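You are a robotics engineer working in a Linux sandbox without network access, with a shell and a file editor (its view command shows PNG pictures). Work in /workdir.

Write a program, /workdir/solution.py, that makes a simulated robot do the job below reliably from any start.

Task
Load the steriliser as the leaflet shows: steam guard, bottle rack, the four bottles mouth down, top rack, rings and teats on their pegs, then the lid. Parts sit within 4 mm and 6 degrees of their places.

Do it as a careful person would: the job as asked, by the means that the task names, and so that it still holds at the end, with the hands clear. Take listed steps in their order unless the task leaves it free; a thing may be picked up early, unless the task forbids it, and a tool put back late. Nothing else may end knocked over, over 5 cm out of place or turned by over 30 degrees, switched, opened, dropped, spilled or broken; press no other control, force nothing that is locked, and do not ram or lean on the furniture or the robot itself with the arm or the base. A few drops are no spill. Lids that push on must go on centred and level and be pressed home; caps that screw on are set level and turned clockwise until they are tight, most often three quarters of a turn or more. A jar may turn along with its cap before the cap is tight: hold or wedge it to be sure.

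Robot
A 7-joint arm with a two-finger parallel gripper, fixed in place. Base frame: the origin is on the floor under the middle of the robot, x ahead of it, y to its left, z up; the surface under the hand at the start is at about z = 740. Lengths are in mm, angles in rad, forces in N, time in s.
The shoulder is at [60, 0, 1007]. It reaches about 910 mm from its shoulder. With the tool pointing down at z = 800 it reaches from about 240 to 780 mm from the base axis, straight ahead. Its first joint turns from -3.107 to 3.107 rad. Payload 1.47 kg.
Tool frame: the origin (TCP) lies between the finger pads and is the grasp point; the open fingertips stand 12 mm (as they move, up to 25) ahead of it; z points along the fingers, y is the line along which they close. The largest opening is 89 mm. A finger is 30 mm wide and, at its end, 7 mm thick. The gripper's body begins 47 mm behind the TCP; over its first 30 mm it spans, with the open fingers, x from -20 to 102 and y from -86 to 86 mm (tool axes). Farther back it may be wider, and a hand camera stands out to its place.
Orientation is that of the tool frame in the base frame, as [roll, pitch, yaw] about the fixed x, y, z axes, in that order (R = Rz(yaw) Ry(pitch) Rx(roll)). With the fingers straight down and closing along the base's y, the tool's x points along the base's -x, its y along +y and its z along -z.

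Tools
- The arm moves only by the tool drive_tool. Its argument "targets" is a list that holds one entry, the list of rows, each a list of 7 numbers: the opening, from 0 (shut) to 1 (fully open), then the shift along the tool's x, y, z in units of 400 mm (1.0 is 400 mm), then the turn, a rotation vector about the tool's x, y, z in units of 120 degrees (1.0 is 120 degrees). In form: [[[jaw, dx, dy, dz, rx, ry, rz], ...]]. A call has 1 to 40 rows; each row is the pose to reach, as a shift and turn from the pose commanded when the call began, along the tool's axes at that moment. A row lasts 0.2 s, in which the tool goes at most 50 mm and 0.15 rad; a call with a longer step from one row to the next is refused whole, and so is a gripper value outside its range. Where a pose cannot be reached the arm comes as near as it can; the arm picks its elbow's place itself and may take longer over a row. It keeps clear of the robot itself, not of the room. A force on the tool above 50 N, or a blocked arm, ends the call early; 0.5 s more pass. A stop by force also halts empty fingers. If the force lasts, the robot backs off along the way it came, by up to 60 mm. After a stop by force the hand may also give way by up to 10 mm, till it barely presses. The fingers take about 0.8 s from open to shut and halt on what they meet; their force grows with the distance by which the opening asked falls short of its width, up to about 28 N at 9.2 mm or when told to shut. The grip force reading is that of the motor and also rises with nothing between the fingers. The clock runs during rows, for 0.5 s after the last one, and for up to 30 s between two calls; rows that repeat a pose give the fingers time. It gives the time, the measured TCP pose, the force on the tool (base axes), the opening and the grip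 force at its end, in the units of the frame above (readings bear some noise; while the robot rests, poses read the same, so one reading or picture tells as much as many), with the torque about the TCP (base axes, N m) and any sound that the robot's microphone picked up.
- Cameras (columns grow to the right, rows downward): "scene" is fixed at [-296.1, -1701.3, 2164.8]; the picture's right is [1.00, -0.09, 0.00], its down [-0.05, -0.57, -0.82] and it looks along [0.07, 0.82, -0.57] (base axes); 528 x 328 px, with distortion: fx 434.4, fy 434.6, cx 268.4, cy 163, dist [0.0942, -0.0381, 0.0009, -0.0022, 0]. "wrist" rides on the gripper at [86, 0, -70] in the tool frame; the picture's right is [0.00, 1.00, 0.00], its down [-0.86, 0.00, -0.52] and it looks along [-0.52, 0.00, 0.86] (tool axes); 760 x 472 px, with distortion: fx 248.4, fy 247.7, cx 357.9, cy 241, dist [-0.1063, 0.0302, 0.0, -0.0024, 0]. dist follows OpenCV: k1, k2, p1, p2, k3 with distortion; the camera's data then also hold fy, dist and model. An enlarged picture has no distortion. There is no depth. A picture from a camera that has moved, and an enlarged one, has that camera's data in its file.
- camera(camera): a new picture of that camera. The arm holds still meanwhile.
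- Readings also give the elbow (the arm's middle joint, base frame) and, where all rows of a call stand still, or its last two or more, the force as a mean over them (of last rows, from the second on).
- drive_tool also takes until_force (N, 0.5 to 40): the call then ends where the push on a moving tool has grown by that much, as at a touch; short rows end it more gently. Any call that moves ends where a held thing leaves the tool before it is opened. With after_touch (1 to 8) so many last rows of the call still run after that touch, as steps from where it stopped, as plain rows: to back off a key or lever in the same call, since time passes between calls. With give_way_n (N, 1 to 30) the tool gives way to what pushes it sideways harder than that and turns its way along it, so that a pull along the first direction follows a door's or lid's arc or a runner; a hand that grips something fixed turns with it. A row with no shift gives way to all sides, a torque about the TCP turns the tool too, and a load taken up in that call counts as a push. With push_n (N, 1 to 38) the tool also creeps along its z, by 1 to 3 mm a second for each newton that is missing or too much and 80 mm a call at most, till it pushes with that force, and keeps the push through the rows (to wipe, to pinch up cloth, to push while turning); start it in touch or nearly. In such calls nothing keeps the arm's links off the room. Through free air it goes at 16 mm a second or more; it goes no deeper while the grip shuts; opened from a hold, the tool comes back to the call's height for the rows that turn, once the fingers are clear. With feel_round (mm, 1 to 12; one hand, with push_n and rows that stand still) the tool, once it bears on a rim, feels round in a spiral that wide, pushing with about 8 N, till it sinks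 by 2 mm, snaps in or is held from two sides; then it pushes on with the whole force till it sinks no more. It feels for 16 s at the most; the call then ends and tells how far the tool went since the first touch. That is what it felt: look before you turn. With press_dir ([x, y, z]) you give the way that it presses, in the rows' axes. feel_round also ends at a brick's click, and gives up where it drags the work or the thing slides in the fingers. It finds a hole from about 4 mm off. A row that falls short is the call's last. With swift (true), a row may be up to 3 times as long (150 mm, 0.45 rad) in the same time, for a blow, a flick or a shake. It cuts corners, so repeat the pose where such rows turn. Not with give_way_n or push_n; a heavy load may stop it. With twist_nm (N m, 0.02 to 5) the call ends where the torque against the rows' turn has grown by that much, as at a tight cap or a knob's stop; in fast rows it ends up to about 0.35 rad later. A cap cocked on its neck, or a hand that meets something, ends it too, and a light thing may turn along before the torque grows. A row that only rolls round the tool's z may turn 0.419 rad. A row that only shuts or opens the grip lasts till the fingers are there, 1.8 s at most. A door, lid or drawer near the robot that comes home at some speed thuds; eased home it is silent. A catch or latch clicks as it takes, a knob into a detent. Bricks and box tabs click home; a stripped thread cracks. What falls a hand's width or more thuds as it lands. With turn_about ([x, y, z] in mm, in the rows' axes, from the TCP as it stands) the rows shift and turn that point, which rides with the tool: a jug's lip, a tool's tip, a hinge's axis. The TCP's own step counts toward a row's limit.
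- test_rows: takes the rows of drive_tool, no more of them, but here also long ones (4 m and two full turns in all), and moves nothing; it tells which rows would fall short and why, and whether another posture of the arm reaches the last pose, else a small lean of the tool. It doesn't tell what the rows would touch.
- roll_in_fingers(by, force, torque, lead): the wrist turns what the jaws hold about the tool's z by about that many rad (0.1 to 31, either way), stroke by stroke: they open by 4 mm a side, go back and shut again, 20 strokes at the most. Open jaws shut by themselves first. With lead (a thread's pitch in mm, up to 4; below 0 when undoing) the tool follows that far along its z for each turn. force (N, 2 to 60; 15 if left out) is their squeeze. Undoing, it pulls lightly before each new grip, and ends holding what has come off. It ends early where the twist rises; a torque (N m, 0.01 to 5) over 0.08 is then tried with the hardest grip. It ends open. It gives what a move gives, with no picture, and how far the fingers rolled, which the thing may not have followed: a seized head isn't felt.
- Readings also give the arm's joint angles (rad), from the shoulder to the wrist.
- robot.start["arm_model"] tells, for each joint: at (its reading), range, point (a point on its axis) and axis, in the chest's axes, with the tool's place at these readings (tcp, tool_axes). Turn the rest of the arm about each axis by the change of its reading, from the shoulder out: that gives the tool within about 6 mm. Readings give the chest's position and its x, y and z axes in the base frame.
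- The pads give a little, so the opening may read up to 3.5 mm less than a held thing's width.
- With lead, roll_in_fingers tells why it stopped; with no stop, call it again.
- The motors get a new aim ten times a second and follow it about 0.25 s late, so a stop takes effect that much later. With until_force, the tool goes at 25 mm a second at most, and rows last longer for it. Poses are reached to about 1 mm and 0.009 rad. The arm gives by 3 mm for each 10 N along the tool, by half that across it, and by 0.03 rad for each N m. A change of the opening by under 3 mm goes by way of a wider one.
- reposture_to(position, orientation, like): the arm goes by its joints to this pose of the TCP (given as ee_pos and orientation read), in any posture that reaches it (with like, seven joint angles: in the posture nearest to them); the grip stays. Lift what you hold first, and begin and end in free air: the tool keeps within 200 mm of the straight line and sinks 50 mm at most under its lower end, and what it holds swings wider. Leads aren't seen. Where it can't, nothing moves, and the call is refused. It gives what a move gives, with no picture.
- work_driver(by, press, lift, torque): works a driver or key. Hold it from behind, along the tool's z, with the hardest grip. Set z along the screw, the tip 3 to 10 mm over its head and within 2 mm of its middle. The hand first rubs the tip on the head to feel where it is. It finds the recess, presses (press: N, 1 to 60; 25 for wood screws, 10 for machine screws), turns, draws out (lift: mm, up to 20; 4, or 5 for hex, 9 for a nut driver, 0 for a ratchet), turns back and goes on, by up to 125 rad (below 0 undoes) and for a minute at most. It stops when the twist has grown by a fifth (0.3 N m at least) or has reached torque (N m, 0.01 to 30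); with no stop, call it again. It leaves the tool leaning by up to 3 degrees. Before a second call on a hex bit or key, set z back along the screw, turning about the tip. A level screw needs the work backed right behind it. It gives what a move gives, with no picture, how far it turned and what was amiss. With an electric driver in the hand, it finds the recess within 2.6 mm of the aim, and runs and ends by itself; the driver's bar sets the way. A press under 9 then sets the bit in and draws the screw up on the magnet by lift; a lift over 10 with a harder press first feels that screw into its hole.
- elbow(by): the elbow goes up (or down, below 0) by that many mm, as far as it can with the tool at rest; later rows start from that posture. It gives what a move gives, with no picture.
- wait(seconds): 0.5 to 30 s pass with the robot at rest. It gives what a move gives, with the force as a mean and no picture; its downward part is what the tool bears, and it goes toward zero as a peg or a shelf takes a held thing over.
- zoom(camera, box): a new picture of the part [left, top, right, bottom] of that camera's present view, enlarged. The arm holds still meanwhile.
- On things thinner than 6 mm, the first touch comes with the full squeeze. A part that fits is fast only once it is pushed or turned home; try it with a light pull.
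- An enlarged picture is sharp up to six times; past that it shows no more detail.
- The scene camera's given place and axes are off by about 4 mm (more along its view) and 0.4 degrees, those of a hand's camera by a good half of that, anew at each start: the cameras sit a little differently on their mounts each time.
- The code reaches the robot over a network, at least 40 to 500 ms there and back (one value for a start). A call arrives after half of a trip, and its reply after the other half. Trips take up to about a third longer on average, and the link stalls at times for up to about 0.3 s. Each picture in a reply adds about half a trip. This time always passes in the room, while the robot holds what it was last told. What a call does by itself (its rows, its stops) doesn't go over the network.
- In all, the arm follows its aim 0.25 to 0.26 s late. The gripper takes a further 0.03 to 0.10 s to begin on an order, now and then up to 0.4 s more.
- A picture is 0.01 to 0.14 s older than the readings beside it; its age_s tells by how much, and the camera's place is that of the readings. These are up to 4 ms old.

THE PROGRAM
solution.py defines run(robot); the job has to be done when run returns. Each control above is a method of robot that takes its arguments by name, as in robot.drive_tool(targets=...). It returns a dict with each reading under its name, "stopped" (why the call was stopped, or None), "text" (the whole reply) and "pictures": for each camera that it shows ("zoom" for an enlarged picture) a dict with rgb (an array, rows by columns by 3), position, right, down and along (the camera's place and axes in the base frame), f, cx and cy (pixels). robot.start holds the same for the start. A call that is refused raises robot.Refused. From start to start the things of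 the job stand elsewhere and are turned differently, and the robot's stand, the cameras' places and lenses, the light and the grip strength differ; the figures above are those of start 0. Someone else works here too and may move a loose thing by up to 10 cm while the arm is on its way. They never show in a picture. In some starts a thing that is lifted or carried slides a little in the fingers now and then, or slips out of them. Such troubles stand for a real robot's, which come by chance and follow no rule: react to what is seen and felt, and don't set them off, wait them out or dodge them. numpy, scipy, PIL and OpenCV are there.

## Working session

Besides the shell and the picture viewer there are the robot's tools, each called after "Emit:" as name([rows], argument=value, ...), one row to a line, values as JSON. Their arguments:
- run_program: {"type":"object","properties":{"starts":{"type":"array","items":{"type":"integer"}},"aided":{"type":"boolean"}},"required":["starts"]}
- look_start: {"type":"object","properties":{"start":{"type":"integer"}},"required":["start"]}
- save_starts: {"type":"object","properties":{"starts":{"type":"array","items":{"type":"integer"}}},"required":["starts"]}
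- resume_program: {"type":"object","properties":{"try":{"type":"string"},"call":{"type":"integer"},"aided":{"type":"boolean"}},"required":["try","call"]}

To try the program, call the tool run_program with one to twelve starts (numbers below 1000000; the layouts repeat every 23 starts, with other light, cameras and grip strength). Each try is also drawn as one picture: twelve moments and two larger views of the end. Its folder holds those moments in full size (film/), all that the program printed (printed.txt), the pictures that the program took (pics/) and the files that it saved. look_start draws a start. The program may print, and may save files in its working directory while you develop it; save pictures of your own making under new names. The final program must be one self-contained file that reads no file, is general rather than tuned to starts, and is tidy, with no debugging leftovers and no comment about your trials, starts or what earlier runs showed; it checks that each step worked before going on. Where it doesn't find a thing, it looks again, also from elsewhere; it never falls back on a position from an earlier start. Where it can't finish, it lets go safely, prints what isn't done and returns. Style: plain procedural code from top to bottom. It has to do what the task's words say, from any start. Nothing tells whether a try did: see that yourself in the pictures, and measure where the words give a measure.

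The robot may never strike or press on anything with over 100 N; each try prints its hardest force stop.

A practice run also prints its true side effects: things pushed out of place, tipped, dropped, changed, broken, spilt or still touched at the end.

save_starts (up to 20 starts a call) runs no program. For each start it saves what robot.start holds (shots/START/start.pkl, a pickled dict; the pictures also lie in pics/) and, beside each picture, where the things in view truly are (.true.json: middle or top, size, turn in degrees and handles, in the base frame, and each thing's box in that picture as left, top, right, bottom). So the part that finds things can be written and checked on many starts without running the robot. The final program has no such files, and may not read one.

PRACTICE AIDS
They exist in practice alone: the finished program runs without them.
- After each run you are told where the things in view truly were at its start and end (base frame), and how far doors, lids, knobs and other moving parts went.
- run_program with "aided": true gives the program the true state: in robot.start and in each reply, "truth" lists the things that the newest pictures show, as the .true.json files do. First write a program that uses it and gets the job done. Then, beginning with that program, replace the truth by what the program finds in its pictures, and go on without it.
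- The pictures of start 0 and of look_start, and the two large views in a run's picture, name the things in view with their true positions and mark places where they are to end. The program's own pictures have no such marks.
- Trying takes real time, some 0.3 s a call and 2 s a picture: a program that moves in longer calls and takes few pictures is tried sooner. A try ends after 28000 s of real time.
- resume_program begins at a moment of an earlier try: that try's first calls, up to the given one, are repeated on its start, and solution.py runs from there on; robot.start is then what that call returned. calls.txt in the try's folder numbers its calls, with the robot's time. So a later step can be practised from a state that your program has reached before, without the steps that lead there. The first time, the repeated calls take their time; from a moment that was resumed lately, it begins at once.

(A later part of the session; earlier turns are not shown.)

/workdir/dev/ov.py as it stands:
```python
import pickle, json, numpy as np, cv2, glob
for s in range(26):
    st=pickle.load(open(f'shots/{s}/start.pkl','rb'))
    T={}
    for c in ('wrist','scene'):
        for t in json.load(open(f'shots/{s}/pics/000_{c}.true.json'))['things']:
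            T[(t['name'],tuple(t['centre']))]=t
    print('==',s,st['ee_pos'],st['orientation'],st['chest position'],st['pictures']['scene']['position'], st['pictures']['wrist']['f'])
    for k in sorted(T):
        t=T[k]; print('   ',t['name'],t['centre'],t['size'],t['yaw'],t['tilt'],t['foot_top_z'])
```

View /workdir/view/m_wrist_0.png

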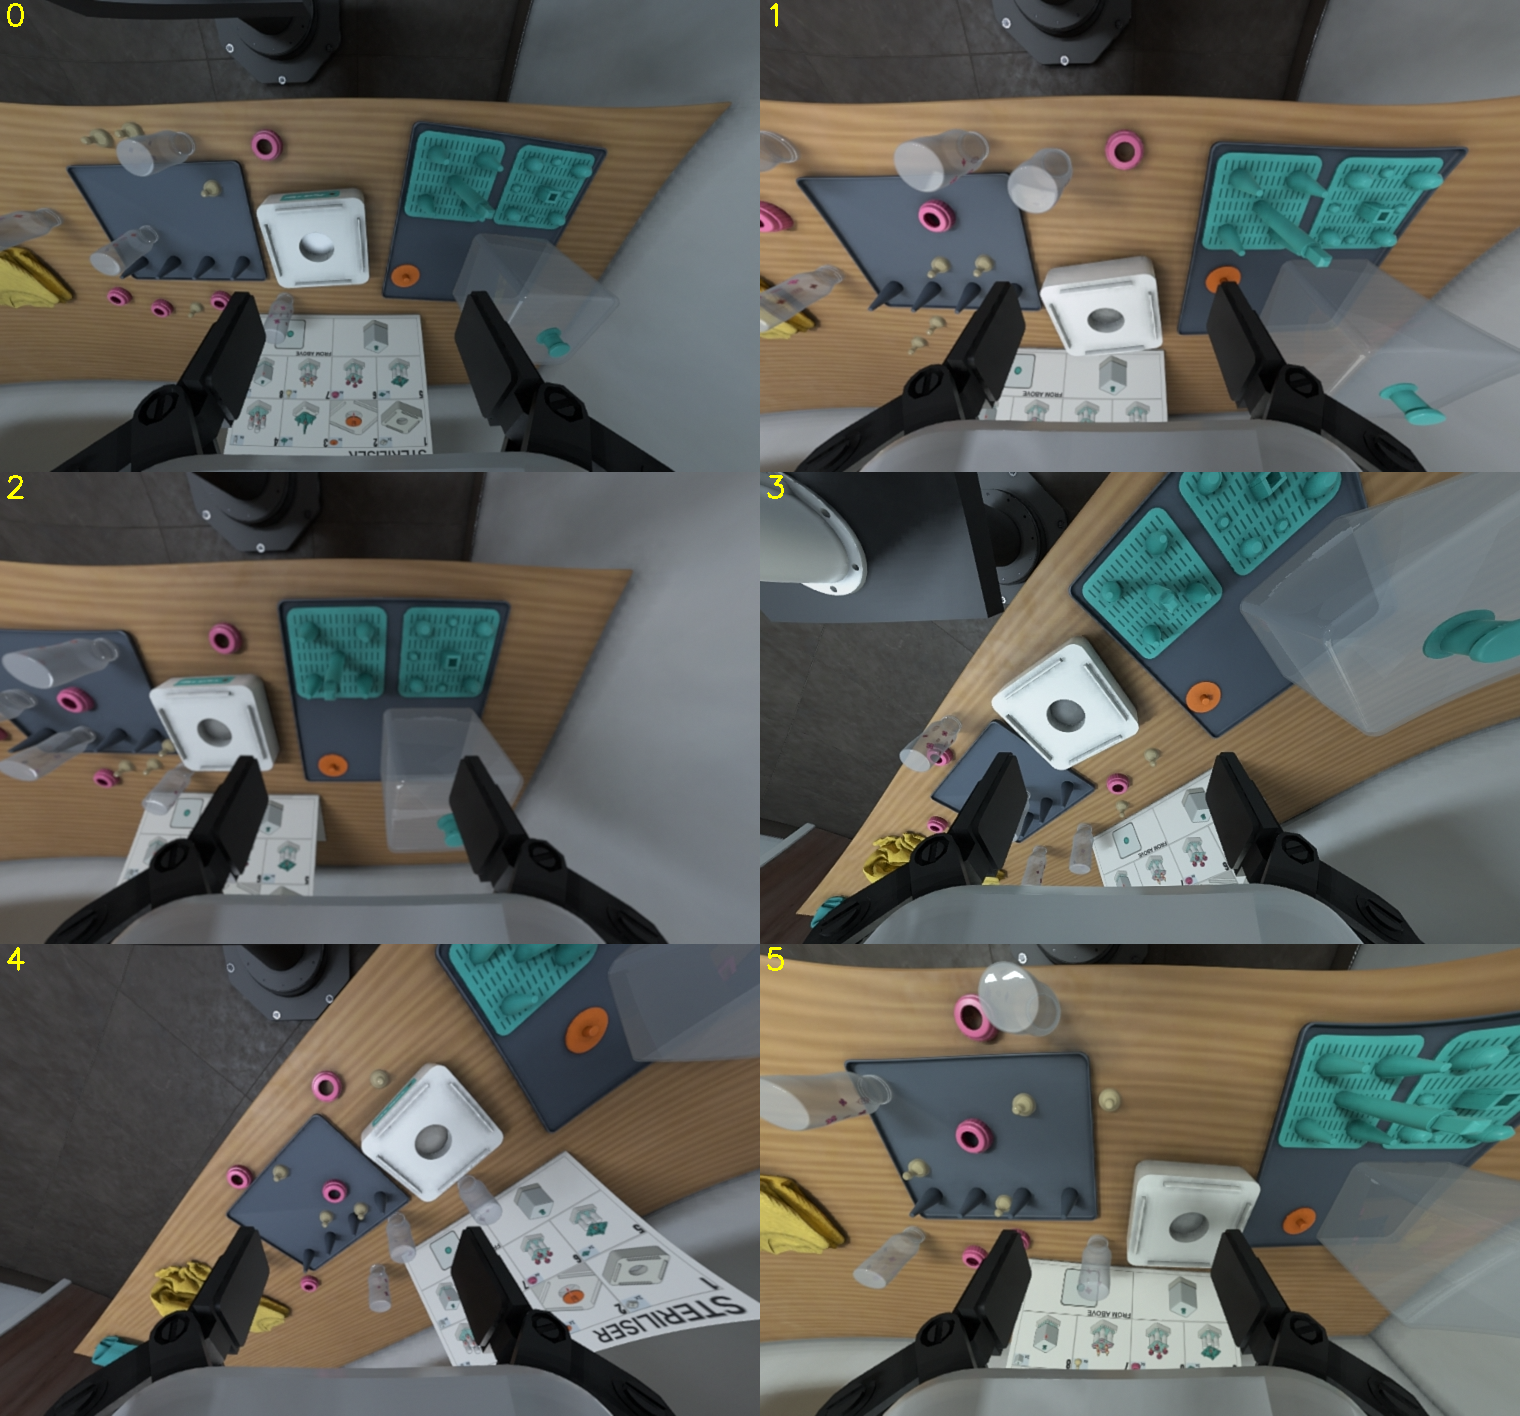

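View /workdir/view/m_scene_0.png

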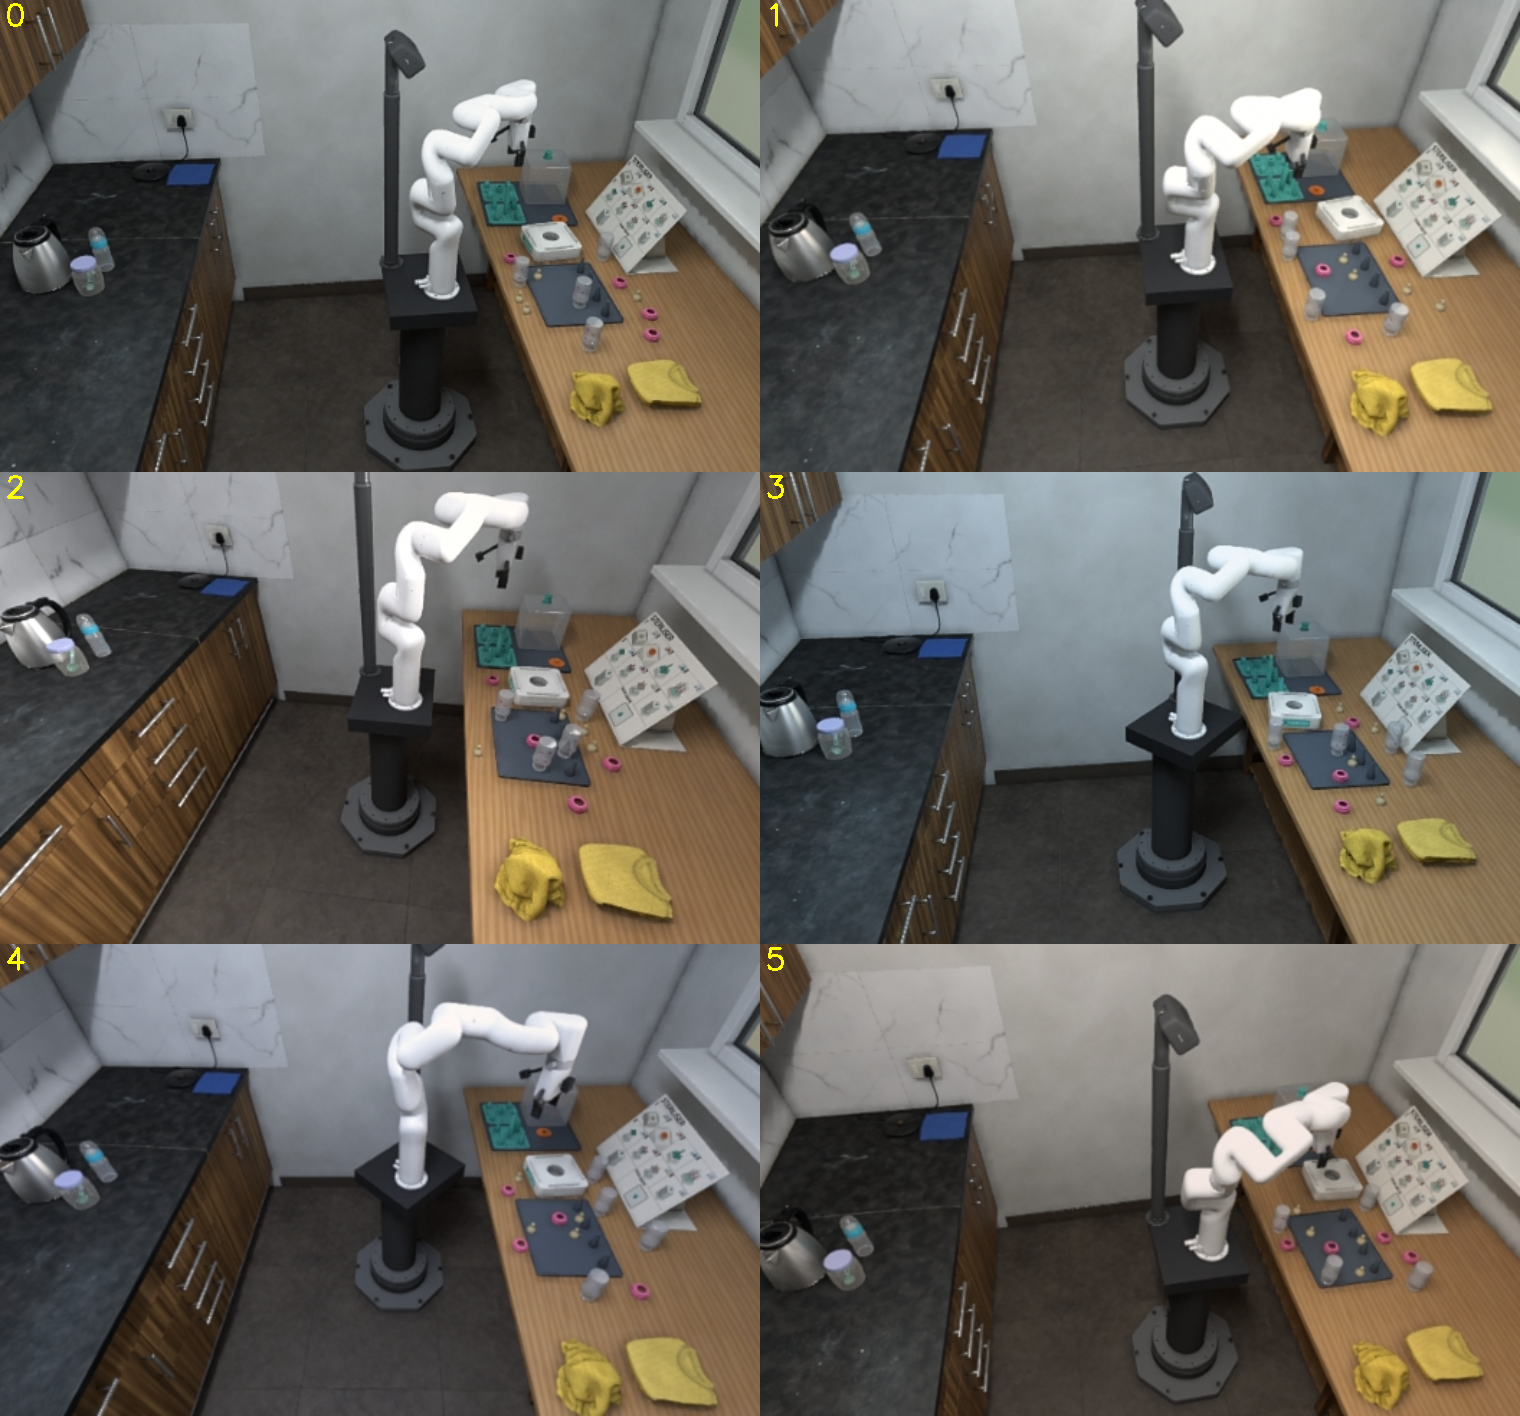

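```bash
cd /workdir; python3 dev/ov.py > view/ov.txt; awk '/^== 13/{p=1} p' view/ov.txt | awk '/^== 24/{exit} {print}' | sed -e 's/\[[0-9.]*, [0-9.]*, [0-9.]*\] \(-\?[0-9.]*\) 0 \[/\1 [/' -e 's/\.0//g' -e 's/washed //' -e 's/    //' | tr '\n' ';' | sed 's/==/\n==/g'
```

```text
== 13 [376.9, 105.8, 1108.6] [3.142, 0, -3.141] [0, -0, 1007] [ 783.3 -943.6 2240.3] 248.4;bottle rack [128, 534, 817] -45 [744, 890];steam guard [275, 627, 753] 26 [744, 763];steriliser base [385, 489, 769] -55 [740, 799];steriliser lid [144, 780, 848] -45 [744, 952];top rack [4, 658, 761] -45 [744, 778];bottle [537, 203, 800] -93 [744, 856];bottle [598, 117, 800] -112 [744, 856];bottle [761, 366, 796] 140 [740, 852];bottle [824, 172, 796] 150 [740, 852];ring [225, 364, 750] -179 [740, 761];ring [270, 290, 750] 142 [740, 761];ring [432, 265, 754] 41 [744, 765];ring [572, 435, 750] -99 [740, 761];teat [320, 193, 758] -138 [740, 775];teat [506, 122, 762] 93 [744, 779];teat [570, 286, 762] 79 [744, 779];
== 14 [451, 103.7, 1023.7] [3.142, 0, -3.141] [0, 0.1, 1006.9] [ 274.8 -964.8 1785.3] 248.4;bottle rack [449, 386, 817] -90 [744, 890];steam guard [582, 346, 753] 151 [744, 763];steriliser base [573, 188, 769] -89 [740, 799];steriliser lid [632, 508, 848] -177 [744, 952];top rack [449, 562, 761] -90 [744, 778];bottle [411, 234, 796] -149 [740, 852];bottle [585, 1, 800] -120 [744, 856];bottle [713, -45, 796] 92 [740, 852];bottle [734, -129, 796] 21 [740, 852];ring [470, -8, 754] 108 [744, 765];ring [478, -382, 750] -18 [740, 761];ring [537, -244, 754] 116 [744, 765];ring [621, -363, 750] -172 [740, 761];teat [371, 27, 758] 170 [740, 775];teat [415, 100, 758] 110 [740, 775];teat [714, 41, 758] 167 [740, 775];
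== 15 [456.9, 73.3, 1004.9] [-3.142, 0, 3.141] [-0, 0.1, 1007] [ 858.4 -815.6 1722.2] 248.4;bottle rack [121, 458, 817] -50 [744, 890];steam guard [304, 611, 753] 3 [744, 763];steriliser base [361, 389, 769] -45 [740, 799];steriliser lid [156, 702, 848] -50 [744, 952];top rack [7, 592, 761] -50 [744, 778];bottle [479, 491, 796] 16 [740, 852];bottle [626, 226, 800] -51 [744, 856];bottle [730, 262, 796] -133 [740, 852];bottle [775, 81, 796] 83 [740, 852];ring [366, 108, 750] 68 [740, 761];ring [494, 258, 754] 3 [744, 765];ring [581, -87, 750] -169 [740, 761];ring [663, 346, 750] 86 [740, 761];teat [265, 205, 758] 157 [740, 775];teat [329, 245, 758] 129 [740, 775];teat [577, 398, 758] -123 [740, 775];
== 16 [391, -28.2, 1065.6] [3.141, 0, 3.141] [0, -0, 1007] [ -346.3 -1782.8  2276.5] 248.4;bottle rack [418, 287, 817] -90 [744, 890];steam guard [656, 253, 753] 57 [744, 763];steriliser base [572, 71, 769] 165 [740, 799];steriliser lid [603, 450, 848] -90 [744, 952];top rack [418, 463, 761] -90 [744, 778];bottle [412, 77, 796] 6 [740, 852];bottle [589, -217, 800] -115 [744, 856];bottle [717, -284, 796] 180 [740, 852];bottle [763, -395, 796] 87 [740, 852];ring [347, 0, 750] 7 [740, 761];ring [406, -194, 754] -81 [744, 765];ring [492, -478, 750] 24 [740, 761];ring [599, -142, 754] -166 [744, 765];teat [336, -114, 758] 75 [740, 775];teat [512, -244, 762] 92 [744, 779];teat [677, -183, 758] -155 [740, 775];
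== 17 [301.1, 329.3, 1067.7] [-3.141, 0, -3.14] [0.2, 0, 1007.1] [ -343.7 -1389.4  1895.3] 248.4;bottle rack [368, 487, 817] -90 [744, 890];steam guard [564, 493, 753] -93 [744, 763];steriliser base [465, 269, 769] -83 [740, 799];steriliser lid [553, 650, 848] -90 [744, 952];top rack [368, 663, 761] -90 [744, 778];bottle [269, 92, 796] 42 [740, 852];bottle [298, -4, 796] 102 [740, 852];bottle [415, -299, 796] 112 [740, 852];bottle [622, 188, 796] 168 [740, 852];ring [410, -134, 754] -4 [744, 765];ring [436, 11, 754] 172 [744, 765];ring [626, 6, 750] 76 [740, 761];ring [660, -258, 750] -67 [740, 761];teat [306, -162, 758] -17 [740, 776];teat [322, 249, 758] -7 [740, 775];teat [670, -125, 758] -58 [740, 775];
== 18 [291.5, -247.5, 1078.5] [-3.141, 0, -3.141] [-0.1, 0, 1006.9] [ -199.1 -1227.7  1622.1] 248.4;bottle rack [417, 288, 817] -90 [744, 890];steam guard [632, 261, 753] -122 [744, 763];steriliser base [571, 68, 769] -102 [740, 799];steriliser lid [604, 450, 848] -90 [744, 952];top rack [419, 464, 761] -90 [744, 778];bottle [408, -109, 800] 12 [744, 856];bottle [552, -499, 796] -4 [740, 852];bottle [688, -92, 796] -160 [740, 852];bottle [694, -288, 796] 164 [740, 852];ring [316, -77, 750] 55 [740, 761];ring [329, -405, 750] -16 [740, 761];ring [365, 133, 750] -170 [740, 761];ring [542, -188, 754] -159 [744, 765];teat [353, -273, 758] 83 [740, 776];teat [354, -193, 758] -152 [740, 776];teat [495, -252, 762] -76 [744, 779];
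== 19 [382.5, 116.4, 1090.9] [3.141, 0, 3.141] [-0.1, -0.2, 1006.9] [ 699.5 -925.2 2293.2] 248.4;bottle rack [128, 463, 817] -45 [744, 890];steam guard [302, 631, 753] 33 [744, 763];steriliser base [332, 360, 769] 65 [740, 799];steriliser lid [144, 709, 848] -45 [744, 952];top rack [4, 588, 761] -45 [744, 778];bottle [214, 233, 796] 170 [740, 852];bottle [410, 70, 796] -108 [740, 852];bottle [512, 86, 800] 120 [744, 856];bottle [560, 388, 796] 109 [740, 852];ring [433, 498, 750] -106 [740, 761];ring [455, 8, 750] 34 [740, 761];ring [455, 150, 754] -8 [744, 765];ring [681, -7, 750] -75 [740, 761];teat [444, 257, 762] -22 [744, 779];teat [484, 224, 762] -40 [744, 779];teat [629, 311, 758] -15 [740, 775];
== 20 [414.7, 336.3, 1041.7] [-3.142, 0, 3.141] [-0.3, 0.1, 1006.9] [  56.4 -803.1 2006.1] 248.4;bottle rack [408, 434, 817] -93 [744, 890];steam guard [676, 174, 749] 3 [740, 759];steriliser base [530, 215, 769] -89 [740, 799];steriliser lid [602, 586, 848] -93 [744, 952];top rack [418, 609, 761] -93 [744, 778];bottle [342, -67, 796] 103 [740, 852];bottle [415, 19, 800] 148 [744, 856];bottle [421, -93, 800] 7 [744, 856];bottle [591, -154, 800] -89 [744, 856];ring [337, 198, 750] 153 [740, 761];ring [560, -320, 750] 34 [740, 761];ring [659, -40, 750] -95 [740, 761];ring [739, -137, 750] 19 [740, 761];teat [320, -187, 758] 117 [740, 775];teat [394, 294, 758] -68 [740, 775];teat [589, -71, 762] -151 [744, 779];
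== 21 [375.9, -270.3, 1104.7] [3.141, 0, -3.141] [0, -0.1, 1007.1] [ -307.2 -1723.4  2153. ] 248.4;bottle rack [359, 398, 817] -94 [744, 890];steam guard [531, 349, 753] 73 [744, 763];steriliser base [487, 158, 769] 89 [740, 799];steriliser lid [554, 549, 848] -94 [744, 952];top rack [370, 574, 761] -94 [744, 778];bottle [279, -82, 796] 10 [740, 852];bottle [322, 100, 796] -99 [740, 852];bottle [617, -99, 796] 49 [740, 852];bottle [651, -181, 796] 169 [740, 852];ring [409, -42, 754] 112 [744, 765];ring [521, -200, 754] -41 [744, 765];ring [629, -318, 750] 34 [740, 761];ring [651, 43, 750] 41 [740, 761];teat [287, -352, 758] 46 [740, 775];teat [355, 232, 758] 180 [740, 775];teat [474, -353, 758] -61 [740, 775];
== 22 [475.7, 242.1, 1096] [3.141, 0, -3.142] [0, -0.1, 1006.9] [ 801.9 -727.6 1996. ] 248.4;bottle rack [234, 428, 817] -45 [744, 890];draining tray [651, 127, 772] -45 [740, 804];steam guard [405, 523, 753] 114 [744, 763];steriliser base [450, 352, 769] -41 [740, 799];steriliser lid [250, 674, 848] -45 [744, 952];top rack [110, 552, 761] -45 [744, 778];bottle [555, 228, 800] 72 [744, 856];bottle [701, 166, 800] 111 [744, 856];bottle [715, 324, 796] -71 [740, 852];bottle [876, 178, 796] -79 [740, 852];ring [445, 105, 750] 79 [740, 761];ring [503, 44, 750] 123 [740, 761];ring [564, 470, 750] 152 [740, 761];ring [701, 1, 754] 142 [744, 765];teat [568, -37, 758] 37 [740, 775];teat [646, 70, 762] -100 [744, 779];
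== 23 [413.3, 160.7, 1066.7] [3.141, 0, 3.141] [-0.2, 0, 1007] [   28.  -1044.3  1777.6] 248.4;bottle rack [405, 453, 817] -95 [744, 890];steam guard [618, 390, 753] -120 [744, 763];steriliser base [518, 214, 769] -86 [740, 799];steriliser lid [605, 598, 848] -95 [744, 952];top rack [422, 628, 761] -95 [744, 778];bottle [340, -1, 796] -113 [740, 852];bottle [472, -330, 796] 151 [740, 852];bottle [510, -135, 800] 153 [744, 856];bottle [689, 119, 796] 105 [740, 852];ring [347, 141, 750] 79 [740, 761];ring [687, -297, 750] 135 [740, 761];ring [693, -35, 750] -51 [740, 761];ring [725, -202, 750] 128 [740, 761];teat [318, -83, 758] -100 [740, 775];teat [327, -142, 758] -65 [740, 775];teat [418, 29, 762] -43 [744, 779];
```

```bash
cd /workdir; cat > dev/lib0.py <<'E'
import numpy as np, cv2, math, pickle
from scipy.spatial.transform import Rotation as Rot

def pose_of(r):
    return np.array(r['ee_pos'], float), Rot.from_euler('xyz', r['orientation']).as_matrix()

def down(yaw, tilt=0.0):
    """tool down; yaw = heading of the tool's -x (deg); tilt>0 leans the fingers toward the heading"""
    return (Rot.from_euler('z', yaw, degrees=True) * Rot.from_euler('y', 180 - tilt, degrees=True)).as_matrix()

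class Arm:
    def __init__(s, robot):
        s.robot = robot; s.last = robot.start; s.jaw = 1.0
    def go(s, p, R=None, jaw=None, step=45, astep=0.14, hold=0, **kw):
        p0, R0 = pose_of(s.last)
        if R is None: R = R0
        if jaw is not None: s.jaw = jaw
        d = R0.T @ (np.array(p, float) - p0)
        w = Rot.from_matrix(R0.T @ R).as_rotvec()
        n = max(1, int(math.ceil(max(np.linalg.norm(d) / step, np.linalg.norm(w) / astep))))
        n = min(n, 40-hold)
        rows = [[s.jaw, *(d * (i + 1) / n / 400), *(w * (i + 1) / n / (2 * np.pi / 3))] for i in range(n)]
        rows += [rows[-1]] * hold
        s.last = s.robot.drive_tool(targets=[[[float(v) for v in r] for r in rows]], **kw)
        return s.last
E
cat dev/lib0.py > solution.py; cat >> solution.py <<'E'

def run(robot):
    a = Arm(robot)
    print(robot.start['truth'])
    out = []
    def shot(name, box=None):
        r = robot.camera(camera='wrist') if box is None else robot.zoom(camera='wrist', box=box)
        pic = list(r['pictures'].values())[0]
        cv2.imwrite(name + '.png', pic['rgb'][:, :, ::-1])
        print(name, r['text'], {k: v for k, v in pic.items() if k != 'rgb'}, pic['rgb'].shape, list(r.keys()))
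    r = a.go([560, 200, 1100], down(0, 15)); print(r['text'], list(r['pictures']))
    shot('leaf')
    shot('leaf_z', [200, 100, 520, 330])
    r = a.go([480, 214, 900], down(0, -20)); shot('base')
    shot('base_z', [260, 100, 460, 300])
    r = a.go([420, 450, 1000], down(0, 0)); shot('racks')
    r = a.go([420, 560, 900], down(0, 0)); shot('racks2')
    r = a.go([420, 560, 1050], down(0, 0))
    r = a.go([420, 0, 1050], down(0, 0)); shot('items')
    r = a.go([420, -60, 900], down(0, -10)); shot('items2')
E
```

```text
(no output)
```

Emit:
run_program(starts=[0], aided=true)

```text
start 0: the program ran to its end; ended at 16 s after 15 calls; force stops 0; side effects: none; picture: runs/003_start0/film.png
truly, at the start (base frame, mm): steriliser base middle [518.0, 214.0, 769.0], turned -86.0 degrees; steam guard middle [618.0, 390.0, 753.0], turned -120.0 degrees; bottle rack middle [405.0, 453.0, 817.0], turned -95.0 degrees; top rack middle [422.0, 628.0, 761.0], turned -95.0 degrees; steriliser lid middle [605.0, 598.0, 848.0], turned -95.0 degrees; washed bottle middle [689.0, 119.0, 796.0], turned 105.0 degrees; washed ring middle [693.0, -35.0, 750.0], turned -51.0 degrees; washed teat middle [318.0, -83.0, 758.0], turned -100.0 degrees; washed bottle middle [510.0, -135.0, 800.0], turned 153.0 degrees; washed ring middle [347.0, 141.0, 750.0], turned 79.0 degrees; washed teat middle [327.0, -142.0, 758.0], turned -65.0 degrees; washed bottle middle [472.0, -330.0, 796.0], turned 151.0 degrees; washed ring middle [687.0, -297.0, 750.0], turned 135.0 degrees; washed teat middle [722.0, -111.0, 758.0], turned 143.0 degrees; washed bottle middle [340.0, -1.0, 796.0], turned -113.0 degrees; washed ring middle [725.0, -202.0, 750.0], turned 128.0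 degrees
truly, at the end (base frame, mm): steriliser base middle [518.0, 214.0, 769.0], turned -86.0 degrees; steam guard middle [618.0, 390.0, 753.0], turned -120.0 degrees; bottle rack middle [405.0, 453.0, 817.0], turned -95.0 degrees; top rack middle [422.0, 628.0, 761.0], turned -95.0 degrees; steriliser lid middle [605.0, 598.0, 848.0], turned -95.0 degrees; washed bottle middle [689.0, 119.0, 796.0], turned 105.0 degrees; washed ring middle [693.0, -35.0, 750.0], turned -51.0 degrees; washed teat middle [318.0, -83.0, 758.0], turned -100.0 degrees; washed bottle middle [510.0, -135.0, 800.0], turned 153.0 degrees; washed ring middle [347.0, 141.0, 750.0], turned 79.0 degrees; washed teat middle [327.0, -142.0, 758.0], turned -65.0 degrees; washed bottle middle [472.0, -330.0, 796.0], turned 151.0 degrees; washed ring middle [687.0, -297.0, 750.0], turned 135.0 degrees; washed teat middle [722.0, -111.0, 758.0], turned 143.0 degrees; washed bottle middle [340.0, -1.0, 796.0], turned -113.0 degrees; washed ring middle [725.0, -202.0, 750.0], turned 128.0 degrees
, '1.91 times; it has an f, cx and cy of its own', 'truth', 'pictures']
base taken {'position': array([422.9, 213.6, 997. ]), 'right': array([-2.8e-03,  1.0e+00, -2.0e-04]), 'down': array([0.9797, 0.0027, 0.2005]), 'along': array([ 2.005e-01,  4.000e-04, -9.797e-01]), 'f': 248.4, 'cx': 357.9, 'cy': 241.0, 'fy': 247.7, 'dist': array([-0.1063,  0.0302,  0.    , -0.0024,  0.    ]), 'model': 'radial', 'age_s': 0.05} (472, 760, 3) ['stopped', 'text', 'taken', 'truth', 'pictures']
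base_z 2.25 times; it has an f, cx and cy of its own {'position': array([423. , 213.7, 997.2]), 'right': array([-0.0028,  1.    ,  0.    ]), 'down': array([0.9797, 0.0027, 0.2006]), 'along': array([ 2.006e-01,  5.000e-04, -9.797e-01]), 'f': 559.7, 'cx': 373.4, 'cy': 335.8, 'age_s': 0.037} (473, 760, 3) ['stopped', 'text', '2.25 times; it has an f, cx and cy of its own', 'truth', 'pictures']
racks taken {'position': array([ 336.8,  452.4, 1075. ]), 'right': array([ 0.0091,  1.    , -0.003 ]), 'down': array([ 0.8542, -0.0062,  0.52  ]), 'along': array([ 0.5198, -0.0073, -0.8543]), 'f': 248.4, 'cx': 357.9, 'cy': 241.0, 'fy': 247.7, 'dist': array([-0.1063,  0.0302,  0.    , -0.0024,  0.    ]), 'model': 'radial', 'age_s': 0.051} (472, 760, 3) ['stopped', 'text', 'taken', 'truth', 'pictures']
racks2 taken {'position': array([332.7, 559. , 971.5]), 'right': array([-0.0094,  0.9999,  0.0071]), 'down': array([0.858 , 0.0044, 0.5136]), 'along': array([ 0.5135,  0.0109, -0.858 ]), 'f': 248.4, 'cx': 357.9, 'cy': 241.0, 'fy': 247.7, 'dist': array([-0.1063,  0.0302,  0.    , -0.0024,  0.    ]), 'model': 'radial', 'age_s': 0.047} (472, 760, 3) ['stopped', 'text', 'taken', 'truth', 'pictures']
items taken {'position': array([3.3030e+02, 1.0000e-01, 1.1195e+03]), 'right': array([ 0.0063,  1.    , -0.0026]), 'down': array([ 0.8536, -0.004 ,  0.521 ]), 'along': array([ 0.521 , -0.0055, -0.8536]), 'f': 248.4, 'cx': 357.9, 'cy': 241.0, 'fy': 247.7, 'dist': array([-0.1063,  0.0302,  0.    , -0.0024,  0.    ]), 'model': 'radial', 'age_s': 0.048} (472, 760, 3) ['stopped', 'text', 'taken', 'truth', 'pictures']
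items2 taken {'position': array([347.3, -59.7, 983.4]), 'right': array([-0.    ,  1.    , -0.0018]), 'down': array([9.328e-01, 6.000e-04, 3.605e-01]), 'along': array([ 0.3605, -0.0017, -0.9328]), 'f': 248.4, 'cx': 357.9, 'cy': 241.0, 'fy': 247.7, 'dist': array([-0.1063,  0.0302,  0.    , -0.0024,  0.    ]), 'model': 'radial', 'age_s': 0.05} (472, 760, 3) ['stopped', 'text', 'taken', 'truth', 'pictures']
```

```bash
cd /workdir; ls -R runs/003_start0; cat runs/003_start0/calls.txt; head -c 7000 runs/003_start0/printed.txt | tail -c 4000
```

```text
runs/003_start0:
base.png
base_z.png
calls.txt
film
film.png
items.png
items2.png
leaf.png
leaf_z.png
pics
printed.txt
racks.png
racks2.png
solution.py

runs/003_start0/film:
00_0s.png
01_0s.png
02_6s.png
03_6s.png
04_6s.png
05_6s.png
06_14s.png
07_14s.png
08_14s.png
09_14s.png
10_16s.png
11_16s.png

runs/003_start0/pics:
000_scene.json
000_scene.png
000_wrist.json
000_wrist.png
002_wrist.json
002_wrist.png
003_zoom.json
003_zoom.png
005_wrist.json
005_wrist.png
006_zoom.json
006_zoom.png
009_wrist.json
009_wrist.png
011_wrist.json
011_wrist.png
015_wrist.json
015_wrist.png
017_wrist.json
017_wrist.png
1 1.6 s drive_tool
2 1.7 s camera
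3 1.8 s zoom
4 3.6 s drive_tool
5 3.7 s camera
6 3.8 s zoom
7 5.7 s drive_tool
8 5.7 s camera
9 7.9 s drive_tool
10 8.0 s camera
11 9.7 s drive_tool
12 14.0 s drive_tool
13 14.0 s camera
14 15.5 s drive_tool
15 15.6 s camera
w': 143.0, 'tilt': 0, 'foot_top_z': [740.0, 775.0]}, {'name': 'washed bottle', 'centre': [340.0, -1.0, 796.0], 'size': [52.0, 50.0, 112.0], 'yaw': -113.0, 'tilt': 0, 'foot_top_z': [740.0, 852.0]}, {'name': 'washed ring', 'centre': [725.0, -202.0, 750.0], 'size': [49.0, 48.0, 21.0], 'yaw': 128.0, 'tilt': 0, 'foot_top_z': [740.0, 761.0]}]
time_s: 1.6
ee_pos: [560.3, 199.4, 1097.9]
orientation: [-3.14, 0.258, 3.14]
wrist_force: [0.6, -0.1, 0.8]
moment: [0.05, 0.02, 0.02]
opening: 88.8
gripper_force: 0.0
joint angles: [0.543, 0.014, -0.122, 1.723, -0.113, 1.173, -2.688]
elbow: [112.0, 23.3, 1297.0]
joints allow a turn about the tool's z of: [5.585, -0.349]
chest position: [0.1, 0.1, 1006.9]
chest axes: [[1.0, 0.0, 0.0], [0.0, 1.0, 0.0], [0.0, 0.0, 1.0]] []
leaf taken {'position': array([ 459.4,  199. , 1144.6]), 'right': array([ 0.0032,  1.    , -0.0023]), 'down': array([ 6.921e-01, -6.000e-04,  7.219e-01]), 'along': array([ 0.7219, -0.004 , -0.6921]), 'f': 248.4, 'cx': 357.9, 'cy': 241.0, 'fy': 247.7, 'dist': array([-0.1063,  0.0302,  0.    , -0.0024,  0.    ]), 'model': 'radial', 'age_s': 0.026} (472, 760, 3) ['stopped', 'text', 'taken', 'truth', 'pictures']
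leaf_z 1.91 times; it has an f, cx and cy of its own {'position': array([ 459.4,  199.7, 1143.7]), 'right': array([ 0.0028,  1.    , -0.0031]), 'down': array([6.917e-01, 3.000e-04, 7.221e-01]), 'along': array([ 0.7221, -0.0042, -0.6917]), 'f': 474.7, 'cx': 372.9, 'cy': 291.5, 'age_s': 0.043} (473, 760, 3) ['stopped', 'text', '1.91 times; it has an f, cx and cy of its own', 'truth', 'pictures']
base taken {'position': array([422.9, 213.6, 997. ]), 'right': array([-2.8e-03,  1.0e+00, -2.0e-04]), 'down': array([0.9797, 0.0027, 0.2005]), 'along': array([ 2.005e-01,  4.000e-04, -9.797e-01]), 'f': 248.4, 'cx': 357.9, 'cy': 241.0, 'fy': 247.7, 'dist': array([-0.1063,  0.0302,  0.    , -0.0024,  0.    ]), 'model': 'radial', 'age_s': 0.05} (472, 760, 3) ['stopped', 'text', 'taken', 'truth', 'pictures']
base_z 2.25 times; it has an f, cx and cy of its own {'position': array([423. , 213.7, 997.2]), 'right': array([-0.0028,  1.    ,  0.    ]), 'down': array([0.9797, 0.0027, 0.2006]), 'along': array([ 2.006e-01,  5.000e-04, -9.797e-01]), 'f': 559.7, 'cx': 373.4, 'cy': 335.8, 'age_s': 0.037} (473, 760, 3) ['stopped', 'text', '2.25 times; it has an f, cx and cy of its own', 'truth', 'pictures']
racks taken {'position': array([ 336.8,  452.4, 1075. ]), 'right': array([ 0.0091,  1.    , -0.003 ]), 'down': array([ 0.8542, -0.0062,  0.52  ]), 'along': array([ 0.5198, -0.0073, -0.8543]), 'f': 248.4, 'cx': 357.9, 'cy': 241.0, 'fy': 247.7, 'dist': array([-0.1063,  0.0302,  0.    , -0.0024,  0.    ]), 'model': 'radial', 'age_s': 0.051} (472, 760, 3) ['stopped', 'text', 'taken', 'truth', 'pictures']
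racks2 taken {'position': array([332.7, 559. , 971.5]), 'right': array([-0.0094,  0.9999,  0.0071]), 'down': array([0.858 , 0.0044, 0.5136]), 'along': array([ 0.5135,  0.0109, -0.858 ]), 'f': 248.4, 'cx': 357.9, 'cy': 241.0, 'fy': 247.7, 'dist': array([-0.1063,  0.0302,  0.    , -0.0024,  0.    ]), 'model': 'radial', 'age_s': 0.047} (472, 760, 3) ['stopped', 'text', 'taken', 'truth', 'pictures']
items taken {'position': array([3.3030e+02, 1.0000e-01, 1.1195e+03]), 'right': array([ 0.0063,  1.    , -0.0026]), 'down': array([ 0.8536, -0.004 ,  0.521 ]), 'along': array([ 0.521 , -0.0055, -0.8536]), 'f': 248.4, 'cx': 357.9, 'cy': 241.0, 'fy': 247.7, 'dist': array([-0.1063,  0.0302,  0.    , -0.0024,  0.    ]), 'model': 'radial', 'age_s': 0.048} (472, 760, 3) ['stopped', 'text', 'taken', 'truth', 'pictures']
items2 taken {'position': array([347.3, -59.7, 983.4]), 'right': array([-0.    ,  1.    , -0.0018]), 'down': array([9.328e-01, 6.000e-04, 3.605e-01]), 'along': array([ 0.3605, -0.0017, -0.9328]), 'f': 248.4, 'cx': 357.9, 'cy': 241.0, 'fy': 247.7, 'dist': array([-0.1063,  0.0302,  0.    , -0.0024,  0.    ]), 'model': 'radial', 'age_s': 0.05} (472, 760, 3) ['stopped', 'text', 'taken', 'truth', 'pictures']
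```

```bash
cd /workdir/runs/003_start0; python3 -c "
import cv2,numpy as np
L=lambda n: cv2.imread(n+'.png')[:472]
cv2.imwrite('/workdir/view/a.png',np.vstack([np.hstack([cv2.rotate(L('leaf'),1),cv2.rotate(L('leaf_z'),1)]),np.hstack([L('base'),L('base_z')]),np.hstack([L('racks'),L('racks2')]),np.hstack([L('items'),L('items2')])]))"
```

```text
(no output)
```

View /workdir/view/a.png

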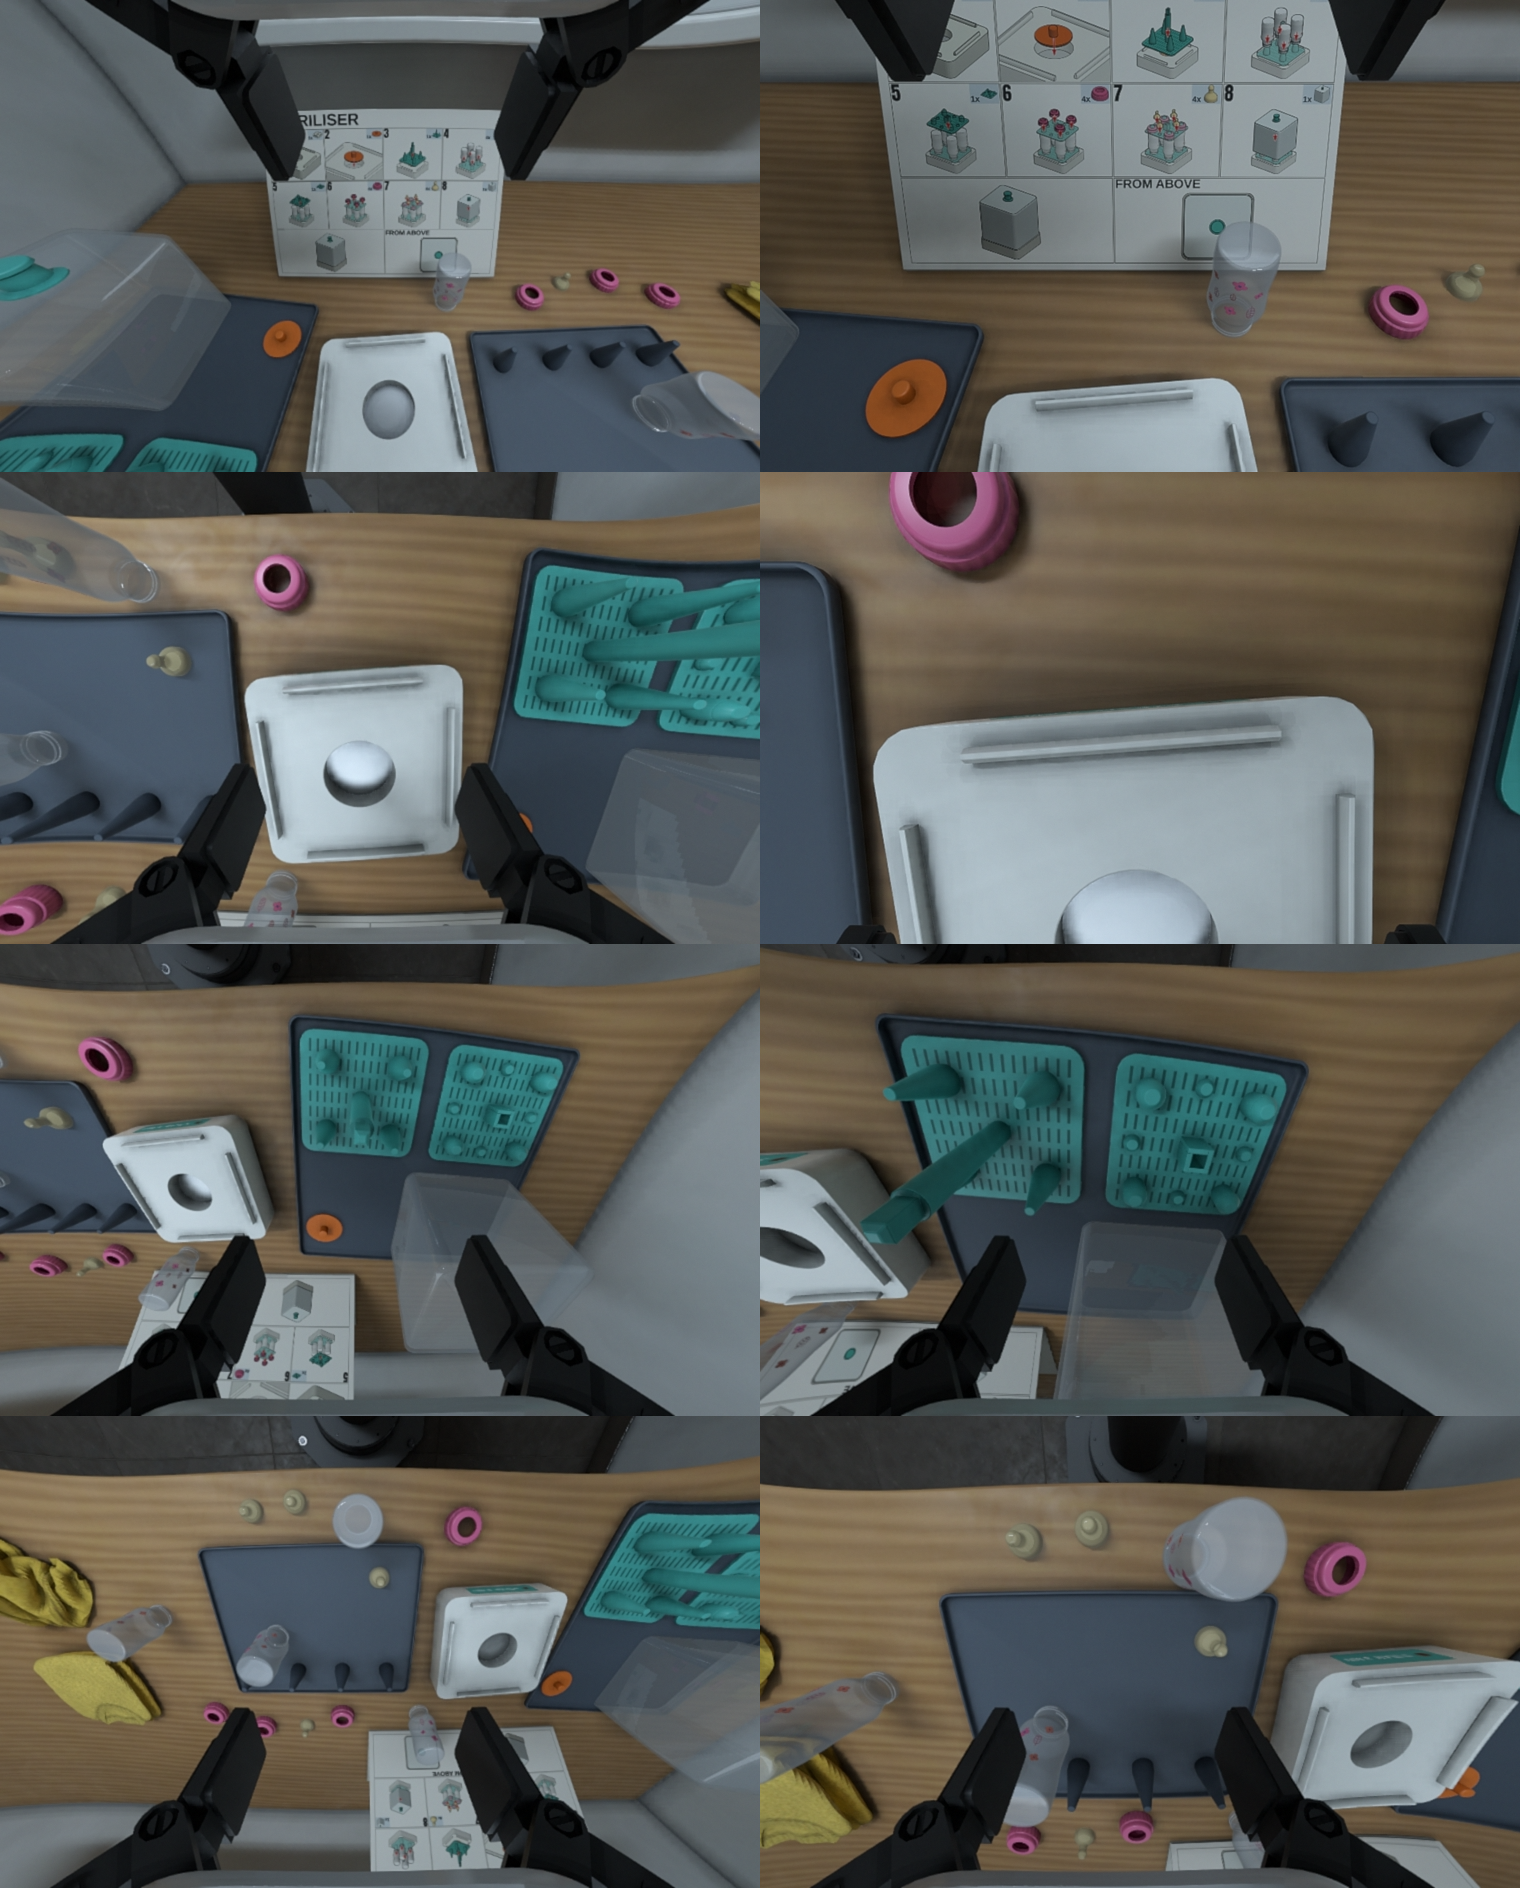

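```bash
cd /workdir; cat dev/lib0.py > solution.py; cat >> solution.py <<'E'

def proj(pic, P):
    d = np.array(P, float) - pic['position']
    x = d @ pic['right'] / (d @ pic['along']); y = d @ pic['down'] / (d @ pic['along'])
    k1, k2, p1, p2, k3 = pic.get('dist', [0]*5)
    r2 = x*x + y*y; g = 1 + k1*r2 + k2*r2*r2
    return (pic['f'] * (x*g + 2*p1*x*y + p2*(r2+2*x*x)) + pic['cx'], pic.get('fy', pic['f']) * (y*g + p1*(r2+2*y*y) + 2*p2*x*y) + pic['cy'])

def run(robot):
    a = Arm(robot)
    out = {}
    def shot(name, box=None):
        r = robot.camera(camera='wrist') if box is None else robot.zoom(camera='wrist', box=[int(v) for v in box])
        pic = list(r['pictures'].values())[0]
        cv2.imwrite(name + '.png', pic['rgb'][:, :, ::-1]); out[name] = pic
        return pic
    def at(name, P, size):
        pic = shot(name + '_w')
        u, v = proj(pic, P); h = size / 2 * 248 / ((np.array(P) - pic['position']) @ pic['along'])
        h = max(h, 40)
        u = min(max(u, h*1.6), 760-h*1.6); v = min(max(v, h), 472-h)
        shot(name, [u - 1.6*h, v - h, u + 1.6*h, v + h])
    def go(*x, **k):
        r = a.go(*x, hold=2, **k); print(x[0], r['ee_pos'], r['stopped'], r['joint angles'], r['time_s'])
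    go([640, 200, 1060], down(0, 30))
    shot('leaf')
    shot('leaf1', [200, 180, 360, 280]); shot('leaf2', [340, 180, 500, 280])
    shot('leaf3', [200, 250, 360, 350]); shot('leaf4', [340, 250, 500, 350])
    go([480, 214, 1000], down(0, 0))
    go([500, 214, 900], down(0, -31)); at('base_top', [518, 214, 790], 200)
    go([470, 214, 900], down(90, 20)); at('rack_side', [405, 453, 817], 190); at('post', [405, 453, 870], 60)
    at('guard_side', [618, 390, 753], 70); at('lid_side', [605, 598, 850], 260); at('knob', [605, 598, 935], 60)
    go([540, 330, 840], down(60, 10)); at('guard_side2', [618, 390, 753], 70)
    go([470, 300, 1000], down(60, 0))
    go([470, 453, 1000], down(0, -31)); at('rack_top', [405, 453, 750], 190)
    go([480, 620, 1000], down(0, -31)); at('top_top', [422, 628, 750], 190)
    go([440, 600, 1000], down(0, 0))
    go([420, 620, 850], down(0, 0)); at('top_side', [422, 628, 760], 170); at('top_sock', [422, 628, 765], 50)
    go([420, 620, 1030], down(0, 0))
    go([420, 140, 1030], down(0, 0))
    go([370, 141, 830], down(0, -10)); at('ring_top', [347, 141, 750], 60)
    go([360, 141, 850], down(-70, 30)); at('bottle_side', [340, -1, 796], 140); at('teat_side', [418, 29, 762], 50)
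    go([400, 141, 1000], down(0, 0))
    go([580, -30, 900], down(0, 0))
    go([630, -70, 850], down(0, 20)); at('ring_side', [693, -35, 750], 60); at('teat_side2', [722, -111, 758], 50)
    go([500, -30, 1000], down(0, 0))
    pickle.dump(out, open('out.pkl', 'wb'))
E
```

```text
(no output)
```

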